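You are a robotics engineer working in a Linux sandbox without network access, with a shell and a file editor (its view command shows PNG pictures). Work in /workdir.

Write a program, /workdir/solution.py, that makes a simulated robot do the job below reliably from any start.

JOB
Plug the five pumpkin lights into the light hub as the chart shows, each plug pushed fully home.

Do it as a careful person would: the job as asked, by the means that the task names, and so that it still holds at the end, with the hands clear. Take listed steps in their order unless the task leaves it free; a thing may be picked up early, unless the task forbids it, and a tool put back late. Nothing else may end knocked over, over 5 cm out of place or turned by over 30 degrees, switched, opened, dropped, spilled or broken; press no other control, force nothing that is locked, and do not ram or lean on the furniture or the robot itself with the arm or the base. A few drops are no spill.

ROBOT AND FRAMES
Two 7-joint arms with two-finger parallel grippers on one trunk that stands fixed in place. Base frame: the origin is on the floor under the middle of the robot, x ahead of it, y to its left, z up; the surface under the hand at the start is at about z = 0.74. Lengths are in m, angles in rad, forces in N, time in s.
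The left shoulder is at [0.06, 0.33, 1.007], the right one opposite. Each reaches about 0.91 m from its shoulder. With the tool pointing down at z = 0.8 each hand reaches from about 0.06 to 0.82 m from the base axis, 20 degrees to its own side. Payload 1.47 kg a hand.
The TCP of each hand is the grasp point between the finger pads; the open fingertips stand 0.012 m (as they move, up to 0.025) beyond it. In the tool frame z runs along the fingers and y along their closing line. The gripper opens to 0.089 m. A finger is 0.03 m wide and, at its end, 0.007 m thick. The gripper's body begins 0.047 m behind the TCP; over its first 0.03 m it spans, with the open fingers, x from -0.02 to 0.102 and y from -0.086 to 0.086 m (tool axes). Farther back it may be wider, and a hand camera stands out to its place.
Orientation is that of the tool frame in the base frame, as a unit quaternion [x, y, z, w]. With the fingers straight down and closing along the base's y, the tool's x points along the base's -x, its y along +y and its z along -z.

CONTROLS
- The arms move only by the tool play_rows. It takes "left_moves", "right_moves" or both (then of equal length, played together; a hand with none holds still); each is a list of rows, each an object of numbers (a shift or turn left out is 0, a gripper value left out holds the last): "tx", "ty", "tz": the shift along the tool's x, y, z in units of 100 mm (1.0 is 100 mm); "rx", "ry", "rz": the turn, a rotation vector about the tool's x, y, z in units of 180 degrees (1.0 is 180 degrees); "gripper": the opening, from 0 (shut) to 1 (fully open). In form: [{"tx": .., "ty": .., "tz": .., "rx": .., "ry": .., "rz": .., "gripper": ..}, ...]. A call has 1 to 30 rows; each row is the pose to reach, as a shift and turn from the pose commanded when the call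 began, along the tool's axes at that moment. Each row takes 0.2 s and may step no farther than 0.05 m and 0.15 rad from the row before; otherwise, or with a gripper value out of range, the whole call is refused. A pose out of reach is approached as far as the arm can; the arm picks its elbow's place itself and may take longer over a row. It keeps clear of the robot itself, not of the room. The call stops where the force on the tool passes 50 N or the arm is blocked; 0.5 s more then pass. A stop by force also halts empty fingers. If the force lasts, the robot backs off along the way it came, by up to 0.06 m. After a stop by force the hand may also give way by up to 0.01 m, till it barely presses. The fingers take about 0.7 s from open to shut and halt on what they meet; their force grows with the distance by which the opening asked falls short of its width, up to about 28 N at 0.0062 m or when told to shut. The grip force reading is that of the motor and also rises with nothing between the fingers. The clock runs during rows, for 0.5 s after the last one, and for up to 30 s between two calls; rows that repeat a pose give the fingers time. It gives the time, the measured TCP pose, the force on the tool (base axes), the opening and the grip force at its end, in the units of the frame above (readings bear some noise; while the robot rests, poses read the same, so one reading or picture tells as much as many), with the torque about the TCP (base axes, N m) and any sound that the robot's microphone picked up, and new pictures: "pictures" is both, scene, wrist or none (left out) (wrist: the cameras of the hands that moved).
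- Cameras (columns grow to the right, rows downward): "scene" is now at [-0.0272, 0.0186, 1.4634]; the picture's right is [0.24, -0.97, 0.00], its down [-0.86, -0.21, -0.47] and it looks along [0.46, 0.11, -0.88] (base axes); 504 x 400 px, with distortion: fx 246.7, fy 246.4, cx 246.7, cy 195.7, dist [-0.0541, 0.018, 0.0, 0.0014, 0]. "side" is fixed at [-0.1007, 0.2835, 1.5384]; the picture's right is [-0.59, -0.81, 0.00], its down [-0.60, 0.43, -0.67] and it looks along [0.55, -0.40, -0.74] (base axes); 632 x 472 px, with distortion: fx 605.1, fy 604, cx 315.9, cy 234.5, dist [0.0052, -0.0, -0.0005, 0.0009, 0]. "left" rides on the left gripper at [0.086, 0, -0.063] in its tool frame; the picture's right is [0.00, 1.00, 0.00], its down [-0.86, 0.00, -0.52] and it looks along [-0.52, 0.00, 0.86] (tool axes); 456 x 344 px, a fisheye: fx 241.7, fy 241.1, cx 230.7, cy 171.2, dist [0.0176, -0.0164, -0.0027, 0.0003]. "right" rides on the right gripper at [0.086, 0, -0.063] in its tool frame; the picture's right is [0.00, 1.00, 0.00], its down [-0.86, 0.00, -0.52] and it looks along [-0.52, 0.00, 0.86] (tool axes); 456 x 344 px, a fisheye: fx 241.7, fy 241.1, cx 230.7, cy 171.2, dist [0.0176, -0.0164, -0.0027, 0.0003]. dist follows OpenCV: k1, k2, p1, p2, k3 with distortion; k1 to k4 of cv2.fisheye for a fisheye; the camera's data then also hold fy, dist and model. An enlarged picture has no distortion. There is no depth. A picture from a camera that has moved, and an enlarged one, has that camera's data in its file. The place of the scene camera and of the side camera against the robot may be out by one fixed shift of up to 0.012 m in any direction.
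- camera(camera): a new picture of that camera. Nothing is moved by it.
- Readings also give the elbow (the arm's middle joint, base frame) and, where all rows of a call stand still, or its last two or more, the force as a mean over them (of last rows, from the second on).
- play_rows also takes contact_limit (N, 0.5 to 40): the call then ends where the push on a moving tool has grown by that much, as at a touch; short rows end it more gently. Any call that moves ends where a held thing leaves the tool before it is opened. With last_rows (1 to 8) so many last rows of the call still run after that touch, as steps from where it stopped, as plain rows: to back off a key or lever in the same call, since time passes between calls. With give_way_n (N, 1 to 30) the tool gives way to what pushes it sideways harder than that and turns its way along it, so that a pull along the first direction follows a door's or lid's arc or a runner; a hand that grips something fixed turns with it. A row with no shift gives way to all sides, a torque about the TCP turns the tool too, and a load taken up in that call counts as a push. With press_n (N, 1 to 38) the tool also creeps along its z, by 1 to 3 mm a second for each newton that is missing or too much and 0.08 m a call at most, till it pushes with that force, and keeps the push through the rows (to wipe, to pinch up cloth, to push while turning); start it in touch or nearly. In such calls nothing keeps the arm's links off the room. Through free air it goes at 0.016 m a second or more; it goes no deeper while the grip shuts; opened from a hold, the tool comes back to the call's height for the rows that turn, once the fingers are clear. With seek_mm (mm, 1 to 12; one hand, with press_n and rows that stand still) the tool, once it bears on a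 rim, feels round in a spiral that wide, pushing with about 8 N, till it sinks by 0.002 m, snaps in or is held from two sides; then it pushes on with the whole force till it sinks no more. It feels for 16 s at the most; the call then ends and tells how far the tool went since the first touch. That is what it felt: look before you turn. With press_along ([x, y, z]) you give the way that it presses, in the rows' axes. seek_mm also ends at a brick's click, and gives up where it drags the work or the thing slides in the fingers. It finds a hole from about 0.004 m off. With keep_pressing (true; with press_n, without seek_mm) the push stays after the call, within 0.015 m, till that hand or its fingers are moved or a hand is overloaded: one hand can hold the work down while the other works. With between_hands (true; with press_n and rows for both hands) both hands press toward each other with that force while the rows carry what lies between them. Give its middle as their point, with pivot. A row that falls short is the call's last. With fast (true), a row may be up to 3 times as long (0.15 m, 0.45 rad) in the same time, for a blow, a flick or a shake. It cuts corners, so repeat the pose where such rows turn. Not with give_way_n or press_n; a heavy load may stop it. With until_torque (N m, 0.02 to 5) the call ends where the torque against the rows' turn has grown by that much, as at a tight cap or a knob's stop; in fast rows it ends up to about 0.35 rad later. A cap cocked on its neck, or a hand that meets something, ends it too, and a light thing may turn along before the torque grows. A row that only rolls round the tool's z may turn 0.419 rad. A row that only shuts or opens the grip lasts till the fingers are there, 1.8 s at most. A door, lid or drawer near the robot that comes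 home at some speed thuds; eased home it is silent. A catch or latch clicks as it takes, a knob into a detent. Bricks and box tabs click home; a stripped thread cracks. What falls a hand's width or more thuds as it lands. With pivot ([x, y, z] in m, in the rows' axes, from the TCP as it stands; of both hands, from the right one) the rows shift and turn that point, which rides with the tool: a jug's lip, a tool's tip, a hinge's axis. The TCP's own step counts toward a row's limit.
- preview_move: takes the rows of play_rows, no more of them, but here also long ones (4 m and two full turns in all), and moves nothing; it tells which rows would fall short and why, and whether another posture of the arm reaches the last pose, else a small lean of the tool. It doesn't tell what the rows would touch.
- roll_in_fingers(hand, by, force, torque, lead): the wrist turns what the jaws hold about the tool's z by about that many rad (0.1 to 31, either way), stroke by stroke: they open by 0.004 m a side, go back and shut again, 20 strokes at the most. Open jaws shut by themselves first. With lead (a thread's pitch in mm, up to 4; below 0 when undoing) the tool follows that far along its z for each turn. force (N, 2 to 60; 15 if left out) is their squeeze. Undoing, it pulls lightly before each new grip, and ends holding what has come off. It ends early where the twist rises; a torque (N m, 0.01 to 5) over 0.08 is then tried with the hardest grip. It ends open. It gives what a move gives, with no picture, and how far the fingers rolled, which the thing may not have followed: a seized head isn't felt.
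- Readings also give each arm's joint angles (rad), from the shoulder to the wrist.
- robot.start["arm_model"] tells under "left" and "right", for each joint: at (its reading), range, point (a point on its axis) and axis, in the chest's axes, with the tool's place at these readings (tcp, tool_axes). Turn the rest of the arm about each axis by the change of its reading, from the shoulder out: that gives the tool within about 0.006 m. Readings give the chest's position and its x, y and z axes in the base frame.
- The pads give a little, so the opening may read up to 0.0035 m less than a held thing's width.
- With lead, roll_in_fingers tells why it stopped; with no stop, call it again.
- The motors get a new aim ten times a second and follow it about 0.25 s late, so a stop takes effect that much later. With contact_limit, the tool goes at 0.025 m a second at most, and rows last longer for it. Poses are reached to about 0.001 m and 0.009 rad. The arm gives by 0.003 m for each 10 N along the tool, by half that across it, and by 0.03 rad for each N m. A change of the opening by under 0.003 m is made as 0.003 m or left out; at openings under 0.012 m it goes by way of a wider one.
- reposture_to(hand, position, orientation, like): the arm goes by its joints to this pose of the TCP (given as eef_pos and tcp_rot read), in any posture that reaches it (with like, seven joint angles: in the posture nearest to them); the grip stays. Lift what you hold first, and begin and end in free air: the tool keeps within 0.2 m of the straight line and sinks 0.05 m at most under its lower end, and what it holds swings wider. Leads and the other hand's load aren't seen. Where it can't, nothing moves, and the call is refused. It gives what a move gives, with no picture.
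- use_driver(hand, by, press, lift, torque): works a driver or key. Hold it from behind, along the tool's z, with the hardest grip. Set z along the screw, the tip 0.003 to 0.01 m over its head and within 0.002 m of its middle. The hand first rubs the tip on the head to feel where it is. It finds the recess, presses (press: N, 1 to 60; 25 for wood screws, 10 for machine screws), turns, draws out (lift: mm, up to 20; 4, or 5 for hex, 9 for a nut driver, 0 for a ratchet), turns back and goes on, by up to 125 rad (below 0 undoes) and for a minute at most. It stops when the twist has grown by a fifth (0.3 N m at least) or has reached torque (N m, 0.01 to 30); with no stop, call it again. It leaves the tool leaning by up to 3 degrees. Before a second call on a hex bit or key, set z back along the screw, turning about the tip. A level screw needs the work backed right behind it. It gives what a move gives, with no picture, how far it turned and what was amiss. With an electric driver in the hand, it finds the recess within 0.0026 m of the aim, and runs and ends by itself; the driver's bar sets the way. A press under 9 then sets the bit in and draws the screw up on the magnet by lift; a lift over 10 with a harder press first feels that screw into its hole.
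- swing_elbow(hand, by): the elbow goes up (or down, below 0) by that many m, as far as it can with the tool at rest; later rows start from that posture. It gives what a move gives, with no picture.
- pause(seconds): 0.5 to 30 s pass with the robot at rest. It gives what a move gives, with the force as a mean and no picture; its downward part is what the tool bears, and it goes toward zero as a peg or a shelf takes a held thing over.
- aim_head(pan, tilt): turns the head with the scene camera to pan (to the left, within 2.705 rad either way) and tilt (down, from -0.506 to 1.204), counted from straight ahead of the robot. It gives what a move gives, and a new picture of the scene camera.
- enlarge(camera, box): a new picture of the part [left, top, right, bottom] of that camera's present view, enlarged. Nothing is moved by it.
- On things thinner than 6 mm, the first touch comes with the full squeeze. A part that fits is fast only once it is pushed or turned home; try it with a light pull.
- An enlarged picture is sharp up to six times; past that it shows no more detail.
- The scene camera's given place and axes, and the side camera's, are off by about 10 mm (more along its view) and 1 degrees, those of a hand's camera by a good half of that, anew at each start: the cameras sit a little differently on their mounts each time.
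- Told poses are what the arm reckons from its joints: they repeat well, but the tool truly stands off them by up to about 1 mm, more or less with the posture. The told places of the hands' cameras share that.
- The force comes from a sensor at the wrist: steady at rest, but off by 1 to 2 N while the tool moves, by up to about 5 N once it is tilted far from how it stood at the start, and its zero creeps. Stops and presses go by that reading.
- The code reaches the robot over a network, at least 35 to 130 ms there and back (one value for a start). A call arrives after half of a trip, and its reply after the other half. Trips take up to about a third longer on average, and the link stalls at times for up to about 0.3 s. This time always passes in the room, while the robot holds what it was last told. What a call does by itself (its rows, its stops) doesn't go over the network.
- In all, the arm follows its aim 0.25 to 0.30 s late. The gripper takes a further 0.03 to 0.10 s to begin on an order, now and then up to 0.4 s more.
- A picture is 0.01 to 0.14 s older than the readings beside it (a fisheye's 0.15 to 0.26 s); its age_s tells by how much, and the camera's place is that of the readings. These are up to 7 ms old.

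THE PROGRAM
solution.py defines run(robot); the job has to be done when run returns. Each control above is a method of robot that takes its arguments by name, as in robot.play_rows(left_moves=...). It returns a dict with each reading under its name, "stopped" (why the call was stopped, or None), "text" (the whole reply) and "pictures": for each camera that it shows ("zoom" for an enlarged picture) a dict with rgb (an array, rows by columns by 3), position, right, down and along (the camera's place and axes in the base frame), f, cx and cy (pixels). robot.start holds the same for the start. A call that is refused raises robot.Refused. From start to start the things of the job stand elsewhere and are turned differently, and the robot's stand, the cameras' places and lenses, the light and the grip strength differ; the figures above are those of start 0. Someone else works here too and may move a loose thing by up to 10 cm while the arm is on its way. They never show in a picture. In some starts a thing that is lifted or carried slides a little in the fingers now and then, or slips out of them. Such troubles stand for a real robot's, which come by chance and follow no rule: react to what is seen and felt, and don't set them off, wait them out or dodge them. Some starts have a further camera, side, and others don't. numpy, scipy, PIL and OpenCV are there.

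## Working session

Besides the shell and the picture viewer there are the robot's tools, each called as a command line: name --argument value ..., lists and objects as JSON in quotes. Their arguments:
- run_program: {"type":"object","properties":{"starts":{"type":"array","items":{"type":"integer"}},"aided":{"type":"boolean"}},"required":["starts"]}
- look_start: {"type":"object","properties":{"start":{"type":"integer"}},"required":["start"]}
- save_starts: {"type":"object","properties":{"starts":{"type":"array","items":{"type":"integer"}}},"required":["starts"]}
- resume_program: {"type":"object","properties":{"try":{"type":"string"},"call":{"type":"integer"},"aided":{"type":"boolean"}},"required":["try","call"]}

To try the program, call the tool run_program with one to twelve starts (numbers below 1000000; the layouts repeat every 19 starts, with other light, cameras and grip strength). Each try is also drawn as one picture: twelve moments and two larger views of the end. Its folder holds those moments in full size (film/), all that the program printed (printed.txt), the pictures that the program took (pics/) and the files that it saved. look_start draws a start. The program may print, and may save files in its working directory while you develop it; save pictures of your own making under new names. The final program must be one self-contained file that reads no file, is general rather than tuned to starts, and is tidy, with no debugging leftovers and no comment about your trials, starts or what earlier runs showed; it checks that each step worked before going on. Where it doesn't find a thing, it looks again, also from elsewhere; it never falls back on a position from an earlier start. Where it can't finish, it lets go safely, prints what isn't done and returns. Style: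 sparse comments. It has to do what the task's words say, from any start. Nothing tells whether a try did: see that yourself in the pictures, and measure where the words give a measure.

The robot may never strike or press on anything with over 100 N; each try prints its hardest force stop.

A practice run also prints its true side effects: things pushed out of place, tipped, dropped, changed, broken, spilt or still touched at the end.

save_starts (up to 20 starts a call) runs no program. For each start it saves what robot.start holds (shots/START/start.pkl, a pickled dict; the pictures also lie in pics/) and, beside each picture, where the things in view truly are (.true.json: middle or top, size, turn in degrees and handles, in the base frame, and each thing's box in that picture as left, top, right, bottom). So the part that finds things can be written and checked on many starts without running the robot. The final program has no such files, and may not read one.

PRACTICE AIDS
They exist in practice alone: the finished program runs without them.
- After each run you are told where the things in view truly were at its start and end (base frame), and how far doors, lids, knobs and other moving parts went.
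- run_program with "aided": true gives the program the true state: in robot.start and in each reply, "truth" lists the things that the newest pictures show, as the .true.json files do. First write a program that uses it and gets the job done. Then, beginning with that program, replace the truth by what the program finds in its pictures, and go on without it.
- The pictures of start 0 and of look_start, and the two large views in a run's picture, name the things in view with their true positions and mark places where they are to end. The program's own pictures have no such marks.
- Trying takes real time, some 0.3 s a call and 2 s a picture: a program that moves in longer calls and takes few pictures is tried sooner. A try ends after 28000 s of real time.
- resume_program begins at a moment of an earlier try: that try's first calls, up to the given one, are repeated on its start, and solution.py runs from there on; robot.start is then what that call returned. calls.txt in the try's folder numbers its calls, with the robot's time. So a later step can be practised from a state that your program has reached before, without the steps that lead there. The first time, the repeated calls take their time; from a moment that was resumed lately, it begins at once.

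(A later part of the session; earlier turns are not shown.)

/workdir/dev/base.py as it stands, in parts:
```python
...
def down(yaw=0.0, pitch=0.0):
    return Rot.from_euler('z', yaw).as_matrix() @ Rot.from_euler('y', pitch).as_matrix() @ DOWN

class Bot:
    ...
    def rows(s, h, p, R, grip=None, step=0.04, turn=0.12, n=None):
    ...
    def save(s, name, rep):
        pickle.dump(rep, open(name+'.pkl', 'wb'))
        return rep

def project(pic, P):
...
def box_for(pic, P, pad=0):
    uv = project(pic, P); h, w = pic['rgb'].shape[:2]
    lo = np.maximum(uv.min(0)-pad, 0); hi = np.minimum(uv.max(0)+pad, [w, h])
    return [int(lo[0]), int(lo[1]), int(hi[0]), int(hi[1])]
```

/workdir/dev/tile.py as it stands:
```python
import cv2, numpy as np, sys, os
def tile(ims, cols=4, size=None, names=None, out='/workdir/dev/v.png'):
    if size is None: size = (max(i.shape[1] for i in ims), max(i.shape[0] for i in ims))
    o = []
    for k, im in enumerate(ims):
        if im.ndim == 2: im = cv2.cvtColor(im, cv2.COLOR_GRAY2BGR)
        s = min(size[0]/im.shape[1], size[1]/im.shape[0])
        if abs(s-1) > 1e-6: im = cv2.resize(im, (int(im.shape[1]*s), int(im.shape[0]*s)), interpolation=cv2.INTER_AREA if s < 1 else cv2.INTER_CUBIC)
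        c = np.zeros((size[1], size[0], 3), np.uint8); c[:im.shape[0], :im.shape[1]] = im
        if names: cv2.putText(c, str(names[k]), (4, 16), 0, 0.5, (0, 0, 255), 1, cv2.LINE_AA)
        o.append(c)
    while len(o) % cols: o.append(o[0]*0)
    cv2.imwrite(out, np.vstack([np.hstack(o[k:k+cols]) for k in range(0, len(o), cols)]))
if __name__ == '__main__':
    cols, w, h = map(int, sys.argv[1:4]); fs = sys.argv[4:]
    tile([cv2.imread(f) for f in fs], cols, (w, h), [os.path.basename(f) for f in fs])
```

run_program --starts '[0]' --aided true

```text
start 0: the program ran to its end; ended at 23 s after 34 calls; force stops 0; side effects: none; picture: runs/004_start0/film.png
truly, at the start (base frame, m): orange pumpkin lead middle [0.341, 0.234, 0.742]; orange pumpkin plug middle [0.455, 0.026, 0.747], turned -90.0 degrees; white pumpkin lead middle [0.356, 0.221, 0.742]; white pumpkin plug middle [0.435, 0.078, 0.747], turned -94.0 degrees; green pumpkin lead middle [0.364, 0.181, 0.743]; green pumpkin plug middle [0.425, 0.118, 0.747], turned -89.0 degrees; blue pumpkin lead middle [0.382, -0.14, 0.743]; blue pumpkin plug middle [0.444, -0.076, 0.747], turned -88.0 degrees; yellow pumpkin lead middle [0.297, -0.154, 0.741]; yellow pumpkin plug middle [0.398, -0.018, 0.747], turned -91.0 degrees; green pumpkin light middle [0.497, 0.226, 0.776], turned -89.0 degrees; blue pumpkin light middle [0.523, -0.177, 0.776], turned -88.0 degrees; white pumpkin light middle [0.528, 0.315, 0.776], turned -94.0 degrees; yellow pumpkin light middle [0.469, -0.264, 0.776], turned -91.0 degrees; orange pumpkin light middle [0.532, 0.405, 0.776], turned -90.0 degrees
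truly, at the end (base frame, m): orange pumpkin lead middle [0.367, 0.209, 0.747]; orange pumpkin plug middle [0.501, -0.024, 0.778], turned -90.0 degrees; white pumpkin lead middle [0.356, 0.221, 0.742]; white pumpkin plug middle [0.435, 0.078, 0.747], turned -94.0 degrees; green pumpkin lead middle [0.364, 0.181, 0.743]; green pumpkin plug middle [0.425, 0.118, 0.747], turned -89.0 degrees; blue pumpkin lead middle [0.382, -0.14, 0.743]; blue pumpkin plug middle [0.444, -0.076, 0.747], turned -88.0 degrees; yellow pumpkin lead middle [0.297, -0.154, 0.741]; yellow pumpkin plug middle [0.398, -0.018, 0.747], turned -91.0 degrees; blue pumpkin light middle [0.523, -0.177, 0.776], turned -88.0 degrees; yellow pumpkin light middle [0.469, -0.264, 0.776], turned -91.0 degrees; plug chart middle [0.768, -0.069, 0.873], turned -69.0 degrees; green pumpkin light middle [0.497, 0.226, 0.776], turned -89.0 degrees; white pumpkin light middle [0.528, 0.315, 0.776], turned -94.0 degrees; orange pumpkin light middle [0.532, 0.405, 0.776], turned -90.0 degrees
ght_width: 0.0147
right_grip_force: 28.3
right_joint angles: [0.668, 0.476, -0.066, 1.902, 0.054, 0.824, -2.569]
right_elbow: [0.2041, -0.221, 1.2431]
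right joints allow a turn about the tool's z of: [6.283, -1.222]
the right tool went since the first touch: [0.007, 0.0006, 0.0004]
chest position: [0.0001, -0.0, 1.007]
chest axes: [[1.0, 0.0, 0.0], [0.0, 1.0, 0.0], [0.0, 0.0, 1.0]]
head pan, tilt: [0.243, 1.082]
heard: snap
stopped in row 15 (right hand): it sank and bears again, or is held from two sides; the commanded pose is now the measured one
move right [ 0.4978 -0.0231  0.7988] -> [0.4981, -0.0231, 0.7984] [0.001, 1.0, 0.0, 0.0] F [0.0, 0.0, 0.2] w 0.0259 0.1 t 21.4 None
time_s: 21.4
left_eef_pos: [0.3598, 0.3594, 1.0498]
left_tcp_rot: [0.001, 1.0, 0.0, 0.0]
left_ft_force: [-0.3, 0.0, 0.1]
left_mean force: [-0.32, -0.07, 0.06]
left_ft_torque: [0.0, -0.05, 0.0]
left_width: 0.089
left_grip_force: 0.1
left_joint angles: [0.967, -0.897, -0.691, 2.313, -0.522, 1.593, -2.667]
left_elbow: [-0.028, 0.5171, 1.221]
right_eef_pos: [0.4981, -0.0231, 0.7984]
right_tcp_rot: [0.001, 1.0, 0.0, 0.0]
right_ft_force: [0.0, 0.0, 0.2]
right_mean force: [-0.75, -0.32, 0.11]
right_ft_torque: [0.0, 0.0, 0.0]
right_width: 0.0259
right_grip_force: 0.1
right_joint angles: [0.675, 0.445, -0.068, 1.969, 0.045, 0.731, -2.56]
right_elbow: [0.198, -0.2252, 1.249]
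right joints allow a turn about the tool's z of: [6.283, -1.222]
chest position: [0.0001, -0.0, 1.007]
chest axes: [[1.0, 0.0, 0.0], [0.0, 1.0, 0.0], [0.0, 0.0, 1.0]]
head pan, tilt: [0.243, 1.082]
move right [ 0.4978 -0.0231  0.8788] -> [0.4977, -0.0236, 0.8794] [0.001, 1.0, 0.0, -0.001] F [-0.2, 0.0, 0.0] w 0.0259 0.0 t 22.8 None
time_s: 22.8
left_eef_pos: [0.3598, 0.3594, 1.0498]
left_tcp_rot: [0.001, 1.0, 0.0, 0.0]
left_ft_force: [-0.4, -0.1, 0.0]
left_ft_torque: [0.01, -0.05, 0.0]
left_width: 0.089
left_grip_force: 0.1
left_joint angles: [0.967, -0.897, -0.691, 2.313, -0.522, 1.593, -2.667]
left_elbow: [-0.028, 0.5171, 1.221]
right_eef_pos: [0.4977, -0.0236, 0.8794]
right_tcp_rot: [0.001, 1.0, 0.0, -0.001]
right_ft_force: [-0.2, 0.0, 0.0]
right_ft_torque: [0.0, -0.03, 0.0]
right_width: 0.0259
right_grip_force: 0.0
right_joint angles: [0.663, 0.307, -0.058, 1.909, 0.023, 0.925, -2.545]
right_elbow: [0.1712, -0.247, 1.2701]
right joints allow a turn about the tool's z of: [6.283, -0.524]
chest position: [0.0001, -0.0, 1.007]
chest axes: [[1.0, 0.0, 0.0], [0.0, 1.0, 0.0], [0.0, 0.0, 1.0]]
head pan, tilt: [0.243, 1.082]
```

```bash
cd /workdir; grep -v -E '^(left_|chest|head|right_elbow|right_joint|right joints)' runs/004_start0/printed.txt | head -60 | cut -c1-220; python3 dev/tile.py 4 400 360 $(ls runs/004_start0/pics/*zoom.png)
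```

```text
move left [0.36 0.36 1.05] -> [0.3596, 0.3597, 1.0497] [0.001, 1.0, 0.0, 0.0] F [0.0, -0.1, 0.0] w 0.089 0.1 t 1.6 None
move right [0.451  0.0265 0.8   ] -> [0.4509, 0.0261, 0.8003] [0.0, 1.0, -0.001, -0.002] F [-0.1, 0.1, 0.4] w 0.0294 0.0 t 4.4 None
move right [0.451  0.0265 0.755 ] -> [0.4513, 0.0267, 0.765] [0.0, 1.0, -0.001, 0.002] F [-0.1, -0.5, 1.2] w 0.0294 0.1 t 7.3 stopped in row 11 (right hand): the force on the tool changed by as much as was asked; the com
time_s: 7.3
right_eef_pos: [0.4513, 0.0267, 0.765]
right_tcp_rot: [0.0, 1.0, -0.001, 0.002]
right_ft_force: [-0.1, -0.5, 1.2]
right_ft_torque: [-0.01, 0.0, 0.0]
right_width: 0.0294
right_grip_force: 0.1
stopped in row 11 (right hand): the force on the tool changed by as much as was asked; the commanded pose now lies on the row's line, as far along as the tool got
move right [0.4513 0.0267 0.768 ] -> [0.4513, 0.0266, 0.768] [0.0, 1.0, 0.004, 0.001] F [0.0, 0.0, 0.0] w 0.0294 0.1 t 8.4 None
move right [0.4513 0.0266 0.768 ] -> [0.4514, 0.0267, 0.7679] [0.0, 1.0, -0.002, -0.003] F [0.0, 0.0, 0.0] w 0.0154 28.1 t 9.8 None
time_s: 9.8
right_eef_pos: [0.4514, 0.0267, 0.7679]
right_tcp_rot: [0.0, 1.0, -0.002, -0.003]
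right_ft_force: [0.0, 0.0, 0.0]
right_mean force: [0.02, 0.02, 0.0]
right_ft_torque: [0.01, 0.0, 0.01]
right_width: 0.0154
right_grip_force: 28.1
move right [0.451  0.0265 0.8179] -> [0.4501, 0.0265, 0.8179] [0.0, 1.0, -0.001, -0.001] F [0.0, 0.1, 0.0] w 0.0154 27.6 t 11.2 None
move right [ 0.475  -0.0226  0.8012] -> [0.4756, -0.0226, 0.8015] [0.0, 1.0, 0.0, 0.004] F [0.0, 0.0, 0.1] w 0.0154 27.7 t 12.7 None
move right [ 0.475  -0.0226  0.8012] -> [0.475, -0.0226, 0.8005] [0.0, 1.0, -0.001, -0.001] F [0.0, -0.1, 0.0] w 0.0154 27.8 t 13.8 None
move right [ 0.505  -0.0226  0.8012] -> [0.4879, -0.0227, 0.8008] [-0.001, 1.0, -0.002, -0.003] F [-0.4, -0.2, -0.1] w 0.0154 27.9 t 15.8 stopped in row 7 (right hand): the force on the tool changed by as much as was ask
time_s: 15.8
right_eef_pos: [0.4879, -0.0227, 0.8008]
right_tcp_rot: [-0.001, 1.0, -0.002, -0.003]
right_ft_force: [-0.4, -0.2, -0.1]
right_ft_torque: [-0.01, 0.01, -0.01]
right_width: 0.0154
right_grip_force: 27.9
stopped in row 7 (right hand): the force on the tool changed by as much as was asked; the commanded pose now lies on the row's line, as far along as the tool got
time_s: 19.8
right_eef_pos: [0.4978, -0.0231, 0.7988]
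right_tcp_rot: [0.0, 1.0, -0.013, -0.027]
right_ft_force: [-0.7, -0.2, 0.0]
right_mean force: [-9.77, -2.01, 1.08]
right_ft_torque: [0.02, -0.02, -0.01]
right_width: 0.0147
right_grip_force: 28.3
the right tool went since the first touch: [0.007, 0.0006, 0.0004]
heard: snap
stopped in row 15 (right hand): it sank and bears again, or is held from two sides; the commanded pose is now the measured one
move right [ 0.4978 -0.0231  0.7988] -> [0.4981, -0.0231, 0.7984] [0.001, 1.0, 0.0, 0.0] F [0.0, 0.0, 0.2] w 0.0259 0.1 t 21.4 None
time_s: 21.4
right_eef_pos: [0.4981, -0.0231, 0.7984]
right_tcp_rot: [0.001, 1.0, 0.0, 0.0]
right_ft_force: [0.0, 0.0, 0.2]
right_mean force: [-0.75, -0.32, 0.11]
right_ft_torque: [0.0, 0.0, 0.0]
right_width: 0.0259
right_grip_force: 0.1
move right [ 0.4978 -0.0231  0.8788] -> [0.4977, -0.0236, 0.8794] [0.001, 1.0, 0.0, -0.001] F [-0.2, 0.0, 0.0] w 0.0259 0.0 t 22.8 None
time_s: 22.8
right_eef_pos: [0.4977, -0.0236, 0.8794]
right_tcp_rot: [0.001, 1.0, 0.0, -0.001]
right_ft_force: [-0.2, 0.0, 0.0]
right_ft_torque: [0.0, -0.03, 0.0]
right_width: 0.0259
```

View /workdir/dev/v.png

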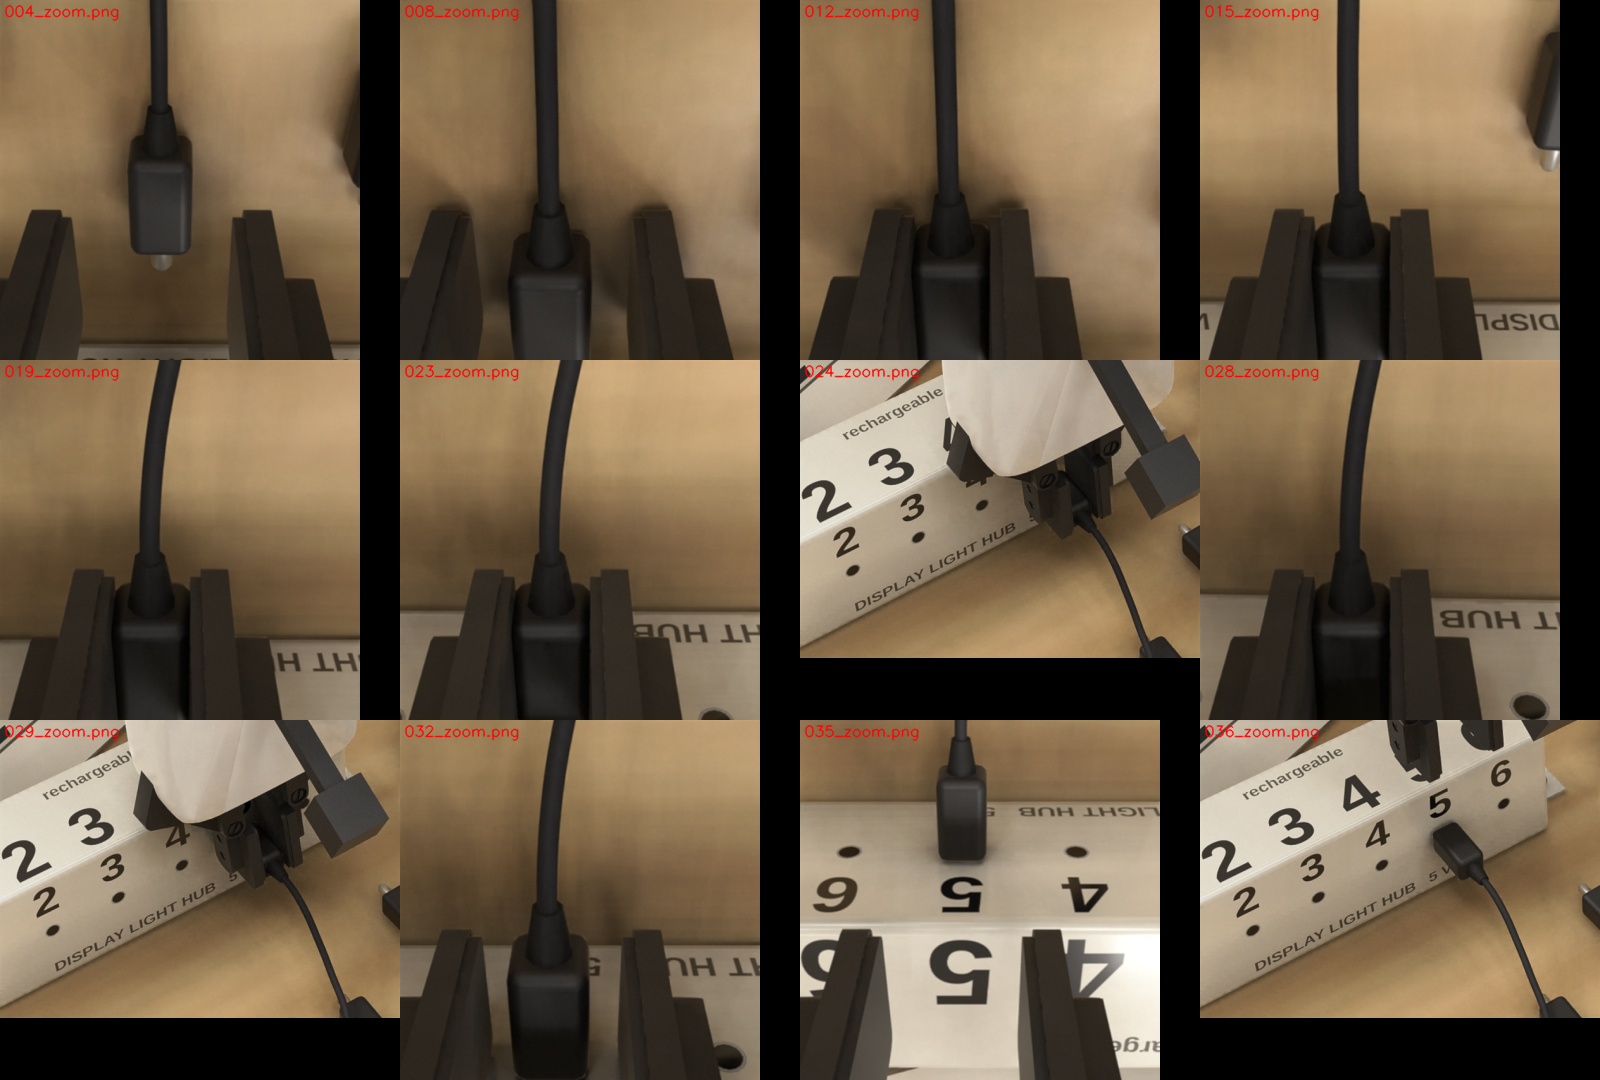

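```bash
cd /workdir; ls runs/004_start0/pics | tail -12; python3 dev/tile.py 2 760 580 runs/004_start0/pics/037_side.png runs/004_start0/pics/033_scene.png
```

```text
033_right.json
033_right.png
033_scene.json
033_scene.png
034_right.json
034_right.png
035_zoom.json
035_zoom.png
036_zoom.json
036_zoom.png
037_side.json
037_side.png
```

View /workdir/dev/v.png

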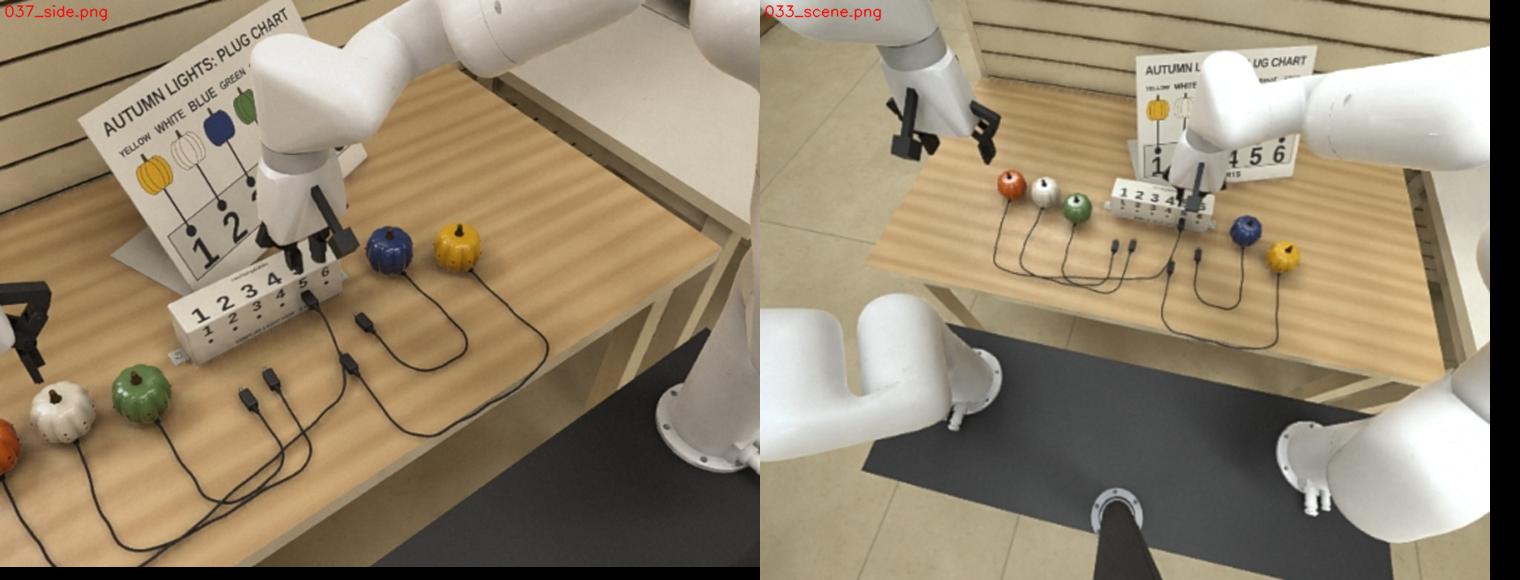

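```bash
cd /workdir; cat dev/base.py > solution.py; cat >> solution.py <<'EOF'

def run(robot):
    b = Bot(robot)
    L = b.rows('left', [0.30, 0.52, 1.08], down(), n=14); R = b.rows('right', [0.30, -0.52, 1.08], down(), n=14)
    b.last = robot.play_rows(left_moves=L, right_moves=R)
    print(b.last['stopped'])
    r = robot.aim_head(pan=0.0, tilt=0.92)
    pic = r['pictures']['scene']
    out = {'scene': pic, 'truth': {t['name']: t for t in r['truth']}, 'zoom': []}
    P = [[x, y, 0.74] for x in (0.24, 0.8) for y in (-0.52, 0, 0.5)]
    l, t, rr, bb = box_for(pic, P)
    print(l, t, rr, bb)
    for v in range(t-10, bb-10, 66):
        for u in range(l, rr-10, 86):
            z = robot.enlarge(camera='scene', box=[u, v, u+96, v+76])
            out['zoom'].append(z['pictures']['zoom'])
    P = [[x, y, zz] for x, zz in ((0.6, 0.76), (1.0, 1.0)) for y in (-0.42, 0.32)]
    out['chart'] = robot.enlarge(camera='scene', box=box_for(pic, P))['pictures']['zoom']
    b.save('survey', out)
EOF
```

```text
(no output)
```

run_program --starts '[9]' --aided true

```text
start 9: the program ran to its end; ended at 6 s after 11 calls; force stops 0; side effects: none; picture: runs/005_start9/film.png
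truly, at the start (base frame, m): orange pumpkin lead middle [0.307, 0.227, 0.742]; orange pumpkin plug middle [0.429, 0.025, 0.747], turned -89.0 degrees; white pumpkin lead middle [0.36, 0.2, 0.742]; white pumpkin plug middle [0.456, 0.066, 0.747], turned -87.0 degrees; green pumpkin lead middle [0.32, 0.119, 0.744]; green pumpkin plug middle [0.366, 0.044, 0.747], turned -101.0 degrees; blue pumpkin lead middle [0.348, -0.161, 0.743]; blue pumpkin plug middle [0.396, -0.082, 0.747], turned -72.0 degrees; yellow pumpkin lead middle [0.338, -0.152, 0.742]; yellow pumpkin plug middle [0.447, -0.022, 0.747], turned -91.0 degrees; blue pumpkin light middle [0.492, -0.165, 0.776], turned -76.0 degrees; yellow pumpkin light middle [0.505, -0.271, 0.776], turned -94.0 degrees; white pumpkin light middle [0.52, 0.312, 0.776], turned -87.0 degrees; orange pumpkin light middle [0.493, 0.406, 0.776], turned -88.0 degrees; green pumpkin light middle [0.46, 0.134, 0.776], turned -101.0 degrees; plug chart middle [0.708, 0.015, 0.873], turned -93.0 degrees
truly, at the end (base frame, m): orange pumpkin lead middle [0.307, 0.227, 0.742]; orange pumpkin plug middle [0.429, 0.025, 0.747], turned -89.0 degrees; white pumpkin lead middle [0.36, 0.2, 0.742]; white pumpkin plug middle [0.456, 0.066, 0.747], turned -87.0 degrees; green pumpkin lead middle [0.32, 0.119, 0.744]; green pumpkin plug middle [0.366, 0.044, 0.747], turned -101.0 degrees; blue pumpkin lead middle [0.348, -0.161, 0.743]; blue pumpkin plug middle [0.396, -0.082, 0.747], turned -72.0 degrees; yellow pumpkin lead middle [0.338, -0.152, 0.742]; yellow pumpkin plug middle [0.447, -0.022, 0.747], turned -91.0 degrees; orange pumpkin light middle [0.493, 0.406, 0.776], turned -88.0 degrees; white pumpkin light middle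 [0.52, 0.312, 0.776], turned -87.0 degrees; yellow pumpkin light middle [0.505, -0.271, 0.776], turned -94.0 degrees
None
102 155 397 268
```

```bash
cd /workdir; cat > dev/mos.py <<'EOF'
import sys; sys.path.insert(0,'dev')
from base import *
def mosaic(pics, z=0.742, x0=0.82, y0=0.56, res=0.0006, W=1866, H=1030):
    v,u=np.mgrid[:H,:W]
    P=np.stack([x0-v.ravel()*res,y0-u.ravel()*res,np.full(H*W,z)],1)
    acc=np.zeros((H,W,3),np.float32); ws=np.zeros((H,W),np.float32)
    for p in pics:
        uv=project(p,P).astype(np.float32).reshape(H,W,2); h,w=p['rgb'].shape[:2]
        wt=np.clip(np.minimum(np.minimum(uv[...,0],w-1-uv[...,0]),np.minimum(uv[...,1],h-1-uv[...,1])),0,30)
        acc+=cv2.remap(p['rgb'],uv,None,cv2.INTER_LINEAR)*wt[...,None]; ws+=wt
    return (acc/np.maximum(ws,1e-6)[...,None]).astype(np.uint8)
if __name__=='__main__':
    s=pickle.load(open(sys.argv[1],'rb'))
    print([(z['f'],z['rgb'].shape) for z in s['zoom']])
    cv2.imwrite('dev/v.png',mosaic(s['zoom'])[:,:,::-1])
EOF
python3 dev/mos.py runs/005_start9/survey.pkl
```

```text
[(1105.9, (396, 504, 3)), (1130.8, (396, 504, 3)), (1119.4, (396, 504, 3)), (1084.3, (396, 504, 3)), (1098.4, (396, 504, 3)), (1119.4, (396, 504, 3)), (1108.2, (396, 504, 3)), (1079.7, (396, 504, 3))]
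```

View /workdir/dev/v.png

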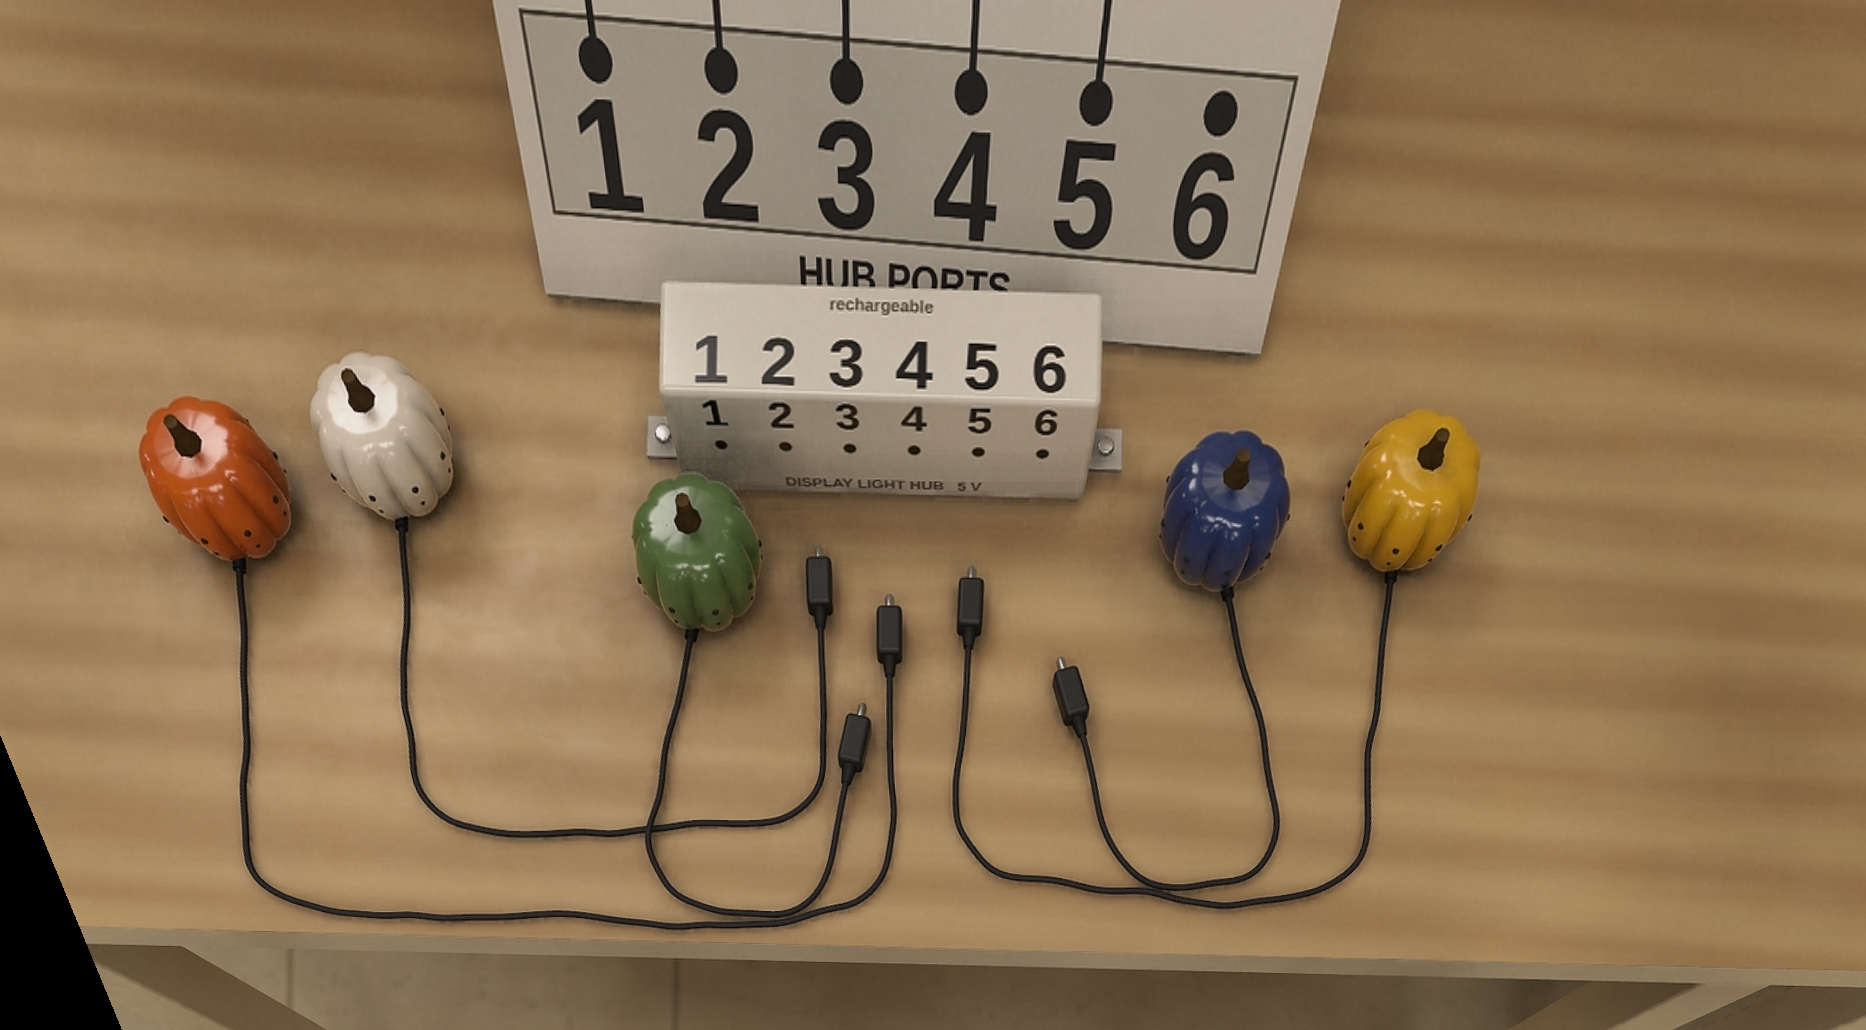

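run_program --starts '[0,1,2,3,4,5,6,7,8]' --aided true

```text
start 0: the program ran to its end; ended at 5 s after 11 calls; force stops 0; side effects: none; picture: runs/006_start0/film.png
truly, at the start (base frame, m): orange pumpkin lead middle [0.341, 0.234, 0.742]; orange pumpkin plug middle [0.455, 0.026, 0.747], turned -90.0 degrees; white pumpkin lead middle [0.356, 0.221, 0.742]; white pumpkin plug middle [0.435, 0.078, 0.747], turned -94.0 degrees; green pumpkin lead middle [0.364, 0.181, 0.743]; green pumpkin plug middle [0.425, 0.118, 0.747], turned -89.0 degrees; blue pumpkin lead middle [0.382, -0.14, 0.743]; blue pumpkin plug middle [0.444, -0.076, 0.747], turned -88.0 degrees; yellow pumpkin lead middle [0.297, -0.154, 0.741]; yellow pumpkin plug middle [0.398, -0.018, 0.747], turned -91.0 degrees; green pumpkin light middle [0.497, 0.226, 0.776], turned -89.0 degrees; blue pumpkin light middle [0.523, -0.177, 0.776], turned -88.0 degrees; white pumpkin light middle [0.528, 0.315, 0.776], turned -94.0 degrees; yellow pumpkin light middle [0.469, -0.264, 0.776], turned -91.0 degrees; orange pumpkin light middle [0.532, 0.405, 0.776], turned -90.0 degrees
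truly, at the end (base frame, m): orange pumpkin lead middle [0.341, 0.234, 0.742]; orange pumpkin plug middle [0.455, 0.026, 0.747], turned -90.0 degrees; white pumpkin lead middle [0.356, 0.221, 0.742]; white pumpkin plug middle [0.435, 0.078, 0.747], turned -94.0 degrees; green pumpkin lead middle [0.364, 0.181, 0.743]; green pumpkin plug middle [0.425, 0.118, 0.747], turned -89.0 degrees; blue pumpkin lead middle [0.382, -0.14, 0.743]; blue pumpkin plug middle [0.444, -0.076, 0.747], turned -88.0 degrees; yellow pumpkin lead middle [0.297, -0.154, 0.741]; yellow pumpkin plug middle [0.398, -0.018, 0.747], turned -91.0 degrees; orange pumpkin light middle [0.532, 0.405, 0.776], turned -90.0 degrees; white pumpkin light middle [0.528, 0.315, 0.776], turned -94.0 degrees; yellow pumpkin light middle [0.469, -0.264, 0.776], turned -91.0 degrees
None
84 150 416 277

start 1: the program ran to its end; ended at 6 s after 11 calls; force stops 0; side effects: none; picture: runs/006_start1/film.png
truly, at the start (base frame, m): orange pumpkin lead middle [0.484, 0.139, 0.743]; orange pumpkin plug middle [0.592, -0.071, 0.747], turned -93.0 degrees; white pumpkin lead middle [0.483, 0.096, 0.745]; white pumpkin plug middle [0.582, -0.032, 0.747], turned -86.0 degrees; green pumpkin lead middle [0.476, 0.06, 0.744]; green pumpkin plug middle [0.542, 0.002, 0.747], turned -84.0 degrees; blue pumpkin lead middle [0.477, -0.235, 0.745]; blue pumpkin plug middle [0.513, -0.154, 0.748], turned -71.0 degrees; yellow pumpkin lead middle [0.49, -0.233, 0.742]; yellow pumpkin plug middle [0.609, -0.114, 0.747], turned -99.0 degrees; green pumpkin light middle [0.605, 0.116, 0.776], turned -84.0 degrees; white pumpkin light middle [0.64, 0.216, 0.776], turned -86.0 degrees; blue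 pumpkin light middle [0.626, -0.228, 0.776], turned -72.0 degrees; orange pumpkin light middle [0.682, 0.305, 0.776], turned -92.0 degrees; yellow pumpkin light middle [0.643, -0.368, 0.776], turned -99.0 degrees
truly, at the end (base frame, m): orange pumpkin lead middle [0.484, 0.139, 0.743]; orange pumpkin plug middle [0.592, -0.071, 0.747], turned -93.0 degrees; white pumpkin lead middle [0.483, 0.096, 0.745]; white pumpkin plug middle [0.582, -0.032, 0.747], turned -86.0 degrees; green pumpkin lead middle [0.476, 0.06, 0.744]; green pumpkin plug middle [0.542, 0.002, 0.747], turned -84.0 degrees; blue pumpkin lead middle [0.477, -0.235, 0.745]; blue pumpkin plug middle [0.513, -0.154, 0.748], turned -71.0 degrees; yellow pumpkin lead middle [0.49, -0.233, 0.742]; yellow pumpkin plug middle [0.609, -0.114, 0.747], turned -99.0 degrees
None
87 151 412 276

start 2: the program ran to its end; ended at 5 s after 11 calls; force stops 0; side effects: none; picture: runs/006_start2/film.png
truly, at the start (base frame, m): orange pumpkin lead middle [0.375, 0.125, 0.742]; orange pumpkin plug middle [0.503, -0.074, 0.747], turned -87.0 degrees; white pumpkin lead middle [0.408, 0.099, 0.742]; white pumpkin plug middle [0.504, -0.034, 0.747], turned -88.0 degrees; green pumpkin lead middle [0.352, 0.087, 0.745]; green pumpkin plug middle [0.407, 0.017, 0.748], turned -96.0 degrees; blue pumpkin lead middle [0.353, -0.197, 0.744]; blue pumpkin plug middle [0.425, -0.144, 0.748], turned -97.0 degrees; yellow pumpkin lead middle [0.407, -0.256, 0.742]; yellow pumpkin plug middle [0.506, -0.12, 0.747], turned -90.0 degrees; blue pumpkin light middle [0.487, -0.254, 0.776], turned -97.0 degrees; green pumpkin light middle [0.49, 0.117, 0.776], turned -94.0 degrees; yellow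 pumpkin light middle [0.58, -0.365, 0.776], turned -90.0 degrees; white pumpkin light middle [0.568, 0.212, 0.776], turned -88.0 degrees; plug chart middle [0.753, -0.132, 0.873], turned -97.0 degrees; orange pumpkin light middle [0.554, 0.309, 0.776], turned -87.0 degrees
truly, at the end (base frame, m): orange pumpkin lead middle [0.375, 0.125, 0.742]; orange pumpkin plug middle [0.503, -0.074, 0.747], turned -87.0 degrees; white pumpkin lead middle [0.408, 0.099, 0.742]; white pumpkin plug middle [0.504, -0.034, 0.747], turned -88.0 degrees; green pumpkin lead middle [0.352, 0.087, 0.745]; green pumpkin plug middle [0.407, 0.017, 0.748], turned -96.0 degrees; blue pumpkin lead middle [0.353, -0.197, 0.744]; blue pumpkin plug middle [0.425, -0.144, 0.748], turned -97.0 degrees; yellow pumpkin lead middle [0.407, -0.256, 0.742]; yellow pumpkin plug middle [0.506, -0.12, 0.747], turned -90.0 degrees; yellow pumpkin light middle [0.58, -0.365, 0.776], turned -90.0 degrees; blue pumpkin light middle [0.487, -0.254, 0.776], turned -97.0 degrees
None
89 151 411 274

start 3: the program ran to its end; ended at 6 s after 11 calls; force stops 0; side effects: none; picture: runs/006_start3/film.png
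truly, at the start (base frame, m): orange pumpkin lead middle [0.467, 0.27, 0.742]; orange pumpkin plug middle [0.606, 0.074, 0.747], turned -84.0 degrees; white pumpkin lead middle [0.488, 0.263, 0.743]; white pumpkin plug middle [0.575, 0.125, 0.747], turned -91.0 degrees; green pumpkin lead middle [0.484, 0.254, 0.744]; green pumpkin plug middle [0.52, 0.172, 0.748], turned -112.0 degrees; blue pumpkin lead middle [0.543, -0.09, 0.743]; blue pumpkin plug middle [0.599, -0.02, 0.747], turned -82.0 degrees; yellow pumpkin lead middle [0.47, -0.091, 0.742]; yellow pumpkin plug middle [0.584, 0.033, 0.747], turned -97.0 degrees; yellow pumpkin light middle [0.628, -0.22, 0.776], turned -97.0 degrees; blue pumpkin light middle [0.687, -0.113, 0.776], turned -82.0 degrees; plug chart middle [0.851, -0.011, 0.873], turned -89.0 degrees; green pumpkin light middle [0.624, 0.251, 0.776], turned -108.0 degrees
truly, at the end (base frame, m): orange pumpkin lead middle [0.467, 0.27, 0.742]; orange pumpkin plug middle [0.606, 0.074, 0.747], turned -84.0 degrees; white pumpkin lead middle [0.488, 0.263, 0.743]; white pumpkin plug middle [0.575, 0.125, 0.747], turned -91.0 degrees; green pumpkin lead middle [0.484, 0.254, 0.744]; green pumpkin plug middle [0.52, 0.172, 0.748], turned -112.0 degrees; blue pumpkin lead middle [0.543, -0.09, 0.743]; blue pumpkin plug middle [0.599, -0.02, 0.747], turned -82.0 degrees; yellow pumpkin lead middle [0.47, -0.091, 0.742]; yellow pumpkin plug middle [0.584, 0.033, 0.747], turned -97.0 degrees
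None
79 148 421 279

start 4: the program ran to its end; ended at 5 s after 11 calls; force stops 0; side effects: none; picture: runs/006_start4/film.png
truly, at the start (base frame, m): orange pumpkin lead middle [0.451, 0.211, 0.742]; orange pumpkin plug middle [0.594, 0.023, 0.747], turned -82.0 degrees; white pumpkin lead middle [0.54, 0.219, 0.742]; white pumpkin plug middle [0.619, 0.076, 0.747], turned -94.0 degrees; green pumpkin lead middle [0.546, 0.182, 0.743]; green pumpkin plug middle [0.606, 0.118, 0.747], turned -90.0 degrees; blue pumpkin lead middle [0.523, -0.152, 0.743]; blue pumpkin plug middle [0.58, -0.082, 0.747], turned -83.0 degrees; yellow pumpkin lead middle [0.506, -0.17, 0.742]; yellow pumpkin plug middle [0.596, -0.027, 0.747], turned -86.0 degrees; orange pumpkin light middle [0.615, 0.409, 0.776], turned -82.0 degrees; green pumpkin light middle [0.68, 0.225, 0.776], turned -90.0 degrees; blue pumpkin light middle [0.666, -0.176, 0.776], turned -83.0 degrees; white pumpkin light middle [0.712, 0.313, 0.776], turned -94.0 degrees; yellow pumpkin light middle [0.685, -0.267, 0.776], turned -86.0 degrees
truly, at the end (base frame, m): orange pumpkin lead middle [0.451, 0.211, 0.742]; orange pumpkin plug middle [0.594, 0.023, 0.747], turned -82.0 degrees; white pumpkin lead middle [0.54, 0.219, 0.742]; white pumpkin plug middle [0.619, 0.076, 0.747], turned -94.0 degrees; green pumpkin lead middle [0.546, 0.182, 0.743]; green pumpkin plug middle [0.606, 0.118, 0.747], turned -90.0 degrees; blue pumpkin lead middle [0.523, -0.152, 0.743]; blue pumpkin plug middle [0.58, -0.082, 0.747], turned -83.0 degrees; yellow pumpkin lead middle [0.506, -0.17, 0.742]; yellow pumpkin plug middle [0.596, -0.027, 0.747], turned -86.0 degrees
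None
101 155 398 269

start 5: the program ran to its end; ended at 6 s after 11 calls; force stops 0; side effects: none; picture: runs/006_start5/film.png
truly, at the start (base frame, m): orange pumpkin lead middle [0.449, 0.185, 0.742]; orange pumpkin plug middle [0.57, -0.018, 0.747], turned -88.0 degrees; white pumpkin lead middle [0.479, 0.178, 0.742]; white pumpkin plug middle [0.553, 0.033, 0.747], turned -97.0 degrees; green pumpkin lead middle [0.507, 0.134, 0.743]; green pumpkin plug middle [0.565, 0.069, 0.747], turned -92.0 degrees; blue pumpkin lead middle [0.49, -0.186, 0.743]; blue pumpkin plug middle [0.554, -0.123, 0.747], turned -89.0 degrees; yellow pumpkin lead middle [0.467, -0.199, 0.742]; yellow pumpkin plug middle [0.573, -0.067, 0.747], turned -93.0 degrees; blue pumpkin light middle [0.63, -0.226, 0.776], turned -89.0 degrees; green pumpkin light middle [0.642, 0.174, 0.776], turned -92.0 degrees; white pumpkin light middle [0.654, 0.266, 0.776], turned -97.0 degrees; yellow pumpkin light middle [0.635, -0.315, 0.776], turned -93.0 degrees; orange pumpkin light middle [0.634, 0.363, 0.776], turned -88.0 degrees
truly, at the end (base frame, m): orange pumpkin lead middle [0.449, 0.185, 0.742]; orange pumpkin plug middle [0.57, -0.018, 0.747], turned -88.0 degrees; white pumpkin lead middle [0.479, 0.178, 0.742]; white pumpkin plug middle [0.553, 0.033, 0.747], turned -97.0 degrees; green pumpkin lead middle [0.507, 0.134, 0.743]; green pumpkin plug middle [0.565, 0.069, 0.747], turned -92.0 degrees; blue pumpkin lead middle [0.49, -0.186, 0.743]; blue pumpkin plug middle [0.554, -0.123, 0.747], turned -89.0 degrees; yellow pumpkin lead middle [0.467, -0.199, 0.742]; yellow pumpkin plug middle [0.573, -0.067, 0.747], turned -93.0 degrees
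None
78 148 422 280

start 6: the program ran to its end; ended at 5 s after 11 calls; force stops 0; side effects: none; picture: runs/006_start6/film.png
truly, at the start (base frame, m): orange pumpkin lead middle [0.42, 0.146, 0.742]; orange pumpkin plug middle [0.527, -0.065, 0.747], turned -92.0 degrees; white pumpkin lead middle [0.431, 0.114, 0.742]; white pumpkin plug middle [0.52, -0.023, 0.747], turned -90.0 degrees; green pumpkin lead middle [0.476, 0.084, 0.743]; green pumpkin plug middle [0.534, 0.018, 0.747], turned -92.0 degrees; blue pumpkin lead middle [0.428, -0.266, 0.745]; blue pumpkin plug middle [0.457, -0.18, 0.748], turned -61.0 degrees; yellow pumpkin lead middle [0.464, -0.255, 0.742]; yellow pumpkin plug middle [0.553, -0.111, 0.747], turned -86.0 degrees; white pumpkin light middle [0.596, 0.219, 0.776], turned -90.0 degrees; green pumpkin light middle [0.611, 0.123, 0.776], turned -92.0 degrees; blue pumpkin light middle [0.57, -0.238, 0.776], turned -63.0 degrees; orange pumpkin light middle [0.616, 0.311, 0.776], turned -92.0 degrees; yellow pumpkin light middle [0.645, -0.35, 0.776], turned -86.0 degrees
truly, at the end (base frame, m): orange pumpkin lead middle [0.42, 0.146, 0.742]; orange pumpkin plug middle [0.527, -0.065, 0.747], turned -92.0 degrees; white pumpkin lead middle [0.431, 0.114, 0.742]; white pumpkin plug middle [0.52, -0.023, 0.747], turned -90.0 degrees; green pumpkin lead middle [0.476, 0.084, 0.743]; green pumpkin plug middle [0.534, 0.018, 0.747], turned -92.0 degrees; blue pumpkin lead middle [0.428, -0.266, 0.745]; blue pumpkin plug middle [0.457, -0.18, 0.748], turned -61.0 degrees; yellow pumpkin lead middle [0.464, -0.255, 0.742]; yellow pumpkin plug middle [0.553, -0.111, 0.747], turned -86.0 degrees
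None
94 152 406 272

start 7: the program ran to its end; ended at 6 s after 18 calls; force stops 0; side effects: none; picture: runs/006_start7/film.png
truly, at the start (base frame, m): orange pumpkin lead middle [0.486, 0.098, 0.731]; orange pumpkin plug middle [0.586, -0.115, 0.747], turned -94.0 degrees; white pumpkin lead middle [0.57, 0.045, 0.742]; white pumpkin plug middle [0.672, -0.084, 0.747], turned -88.0 degrees; green pumpkin lead middle [0.586, 0.019, 0.743]; green pumpkin plug middle [0.659, -0.034, 0.747], turned -81.0 degrees; blue pumpkin lead middle [0.539, -0.305, 0.743]; blue pumpkin plug middle [0.561, -0.218, 0.747], turned -58.0 degrees; yellow pumpkin lead middle [0.589, -0.354, 0.743]; yellow pumpkin plug middle [0.664, -0.189, 0.747], turned -79.0 degrees; blue pumpkin light middle [0.68, -0.266, 0.776], turned -58.0 degrees; green pumpkin light middle [0.71, 0.073, 0.776], turned -89.0 degrees
truly, at the end (base frame, m): orange pumpkin lead middle [0.486, 0.098, 0.731]; orange pumpkin plug middle [0.586, -0.115, 0.747], turned -94.0 degrees; white pumpkin lead middle [0.57, 0.045, 0.742]; white pumpkin plug middle [0.672, -0.084, 0.747], turned -88.0 degrees; green pumpkin lead middle [0.586, 0.019, 0.743]; green pumpkin plug middle [0.659, -0.034, 0.747], turned -81.0 degrees; blue pumpkin lead middle [0.539, -0.305, 0.743]; blue pumpkin plug middle [0.561, -0.218, 0.747], turned -58.0 degrees; yellow pumpkin lead middle [0.589, -0.354, 0.743]; yellow pumpkin plug middle [0.664, -0.189, 0.747], turned -79.0 degrees
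None
61 144 440 289

start 8: the program ran to its end; ended at 5 s after 11 calls; force stops 0; side effects: none; picture: runs/006_start8/film.png
truly, at the start (base frame, m): orange pumpkin lead middle [0.442, 0.185, 0.742]; orange pumpkin plug middle [0.555, -0.023, 0.747], turned -91.0 degrees; white pumpkin lead middle [0.514, 0.154, 0.742]; white pumpkin plug middle [0.608, 0.02, 0.747], turned -88.0 degrees; green pumpkin lead middle [0.484, 0.193, 0.744]; green pumpkin plug middle [0.505, 0.104, 0.748], turned -124.0 degrees; blue pumpkin lead middle [0.486, -0.162, 0.744]; blue pumpkin plug middle [0.562, -0.107, 0.747], turned -94.0 degrees; yellow pumpkin lead middle [0.49, -0.209, 0.743]; yellow pumpkin plug middle [0.585, -0.07, 0.747], turned -86.0 degrees; blue pumpkin light middle [0.618, -0.217, 0.776], turned -96.0 degrees; yellow pumpkin light middle [0.666, -0.313, 0.776], turned -89.0 degrees; green pumpkin light middle [0.62, 0.163, 0.776], turned -118.0 degrees
truly, at the end (base frame, m): orange pumpkin lead middle [0.442, 0.185, 0.742]; orange pumpkin plug middle [0.555, -0.023, 0.747], turned -91.0 degrees; white pumpkin lead middle [0.514, 0.154, 0.742]; white pumpkin plug middle [0.608, 0.02, 0.747], turned -88.0 degrees; green pumpkin lead middle [0.484, 0.193, 0.744]; green pumpkin plug middle [0.505, 0.104, 0.748], turned -124.0 degrees; blue pumpkin lead middle [0.486, -0.162, 0.744]; blue pumpkin plug middle [0.562, -0.107, 0.747], turned -94.0 degrees; yellow pumpkin lead middle [0.49, -0.209, 0.743]; yellow pumpkin plug middle [0.585, -0.07, 0.747], turned -86.0 degrees
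None
112 157 386 263
```

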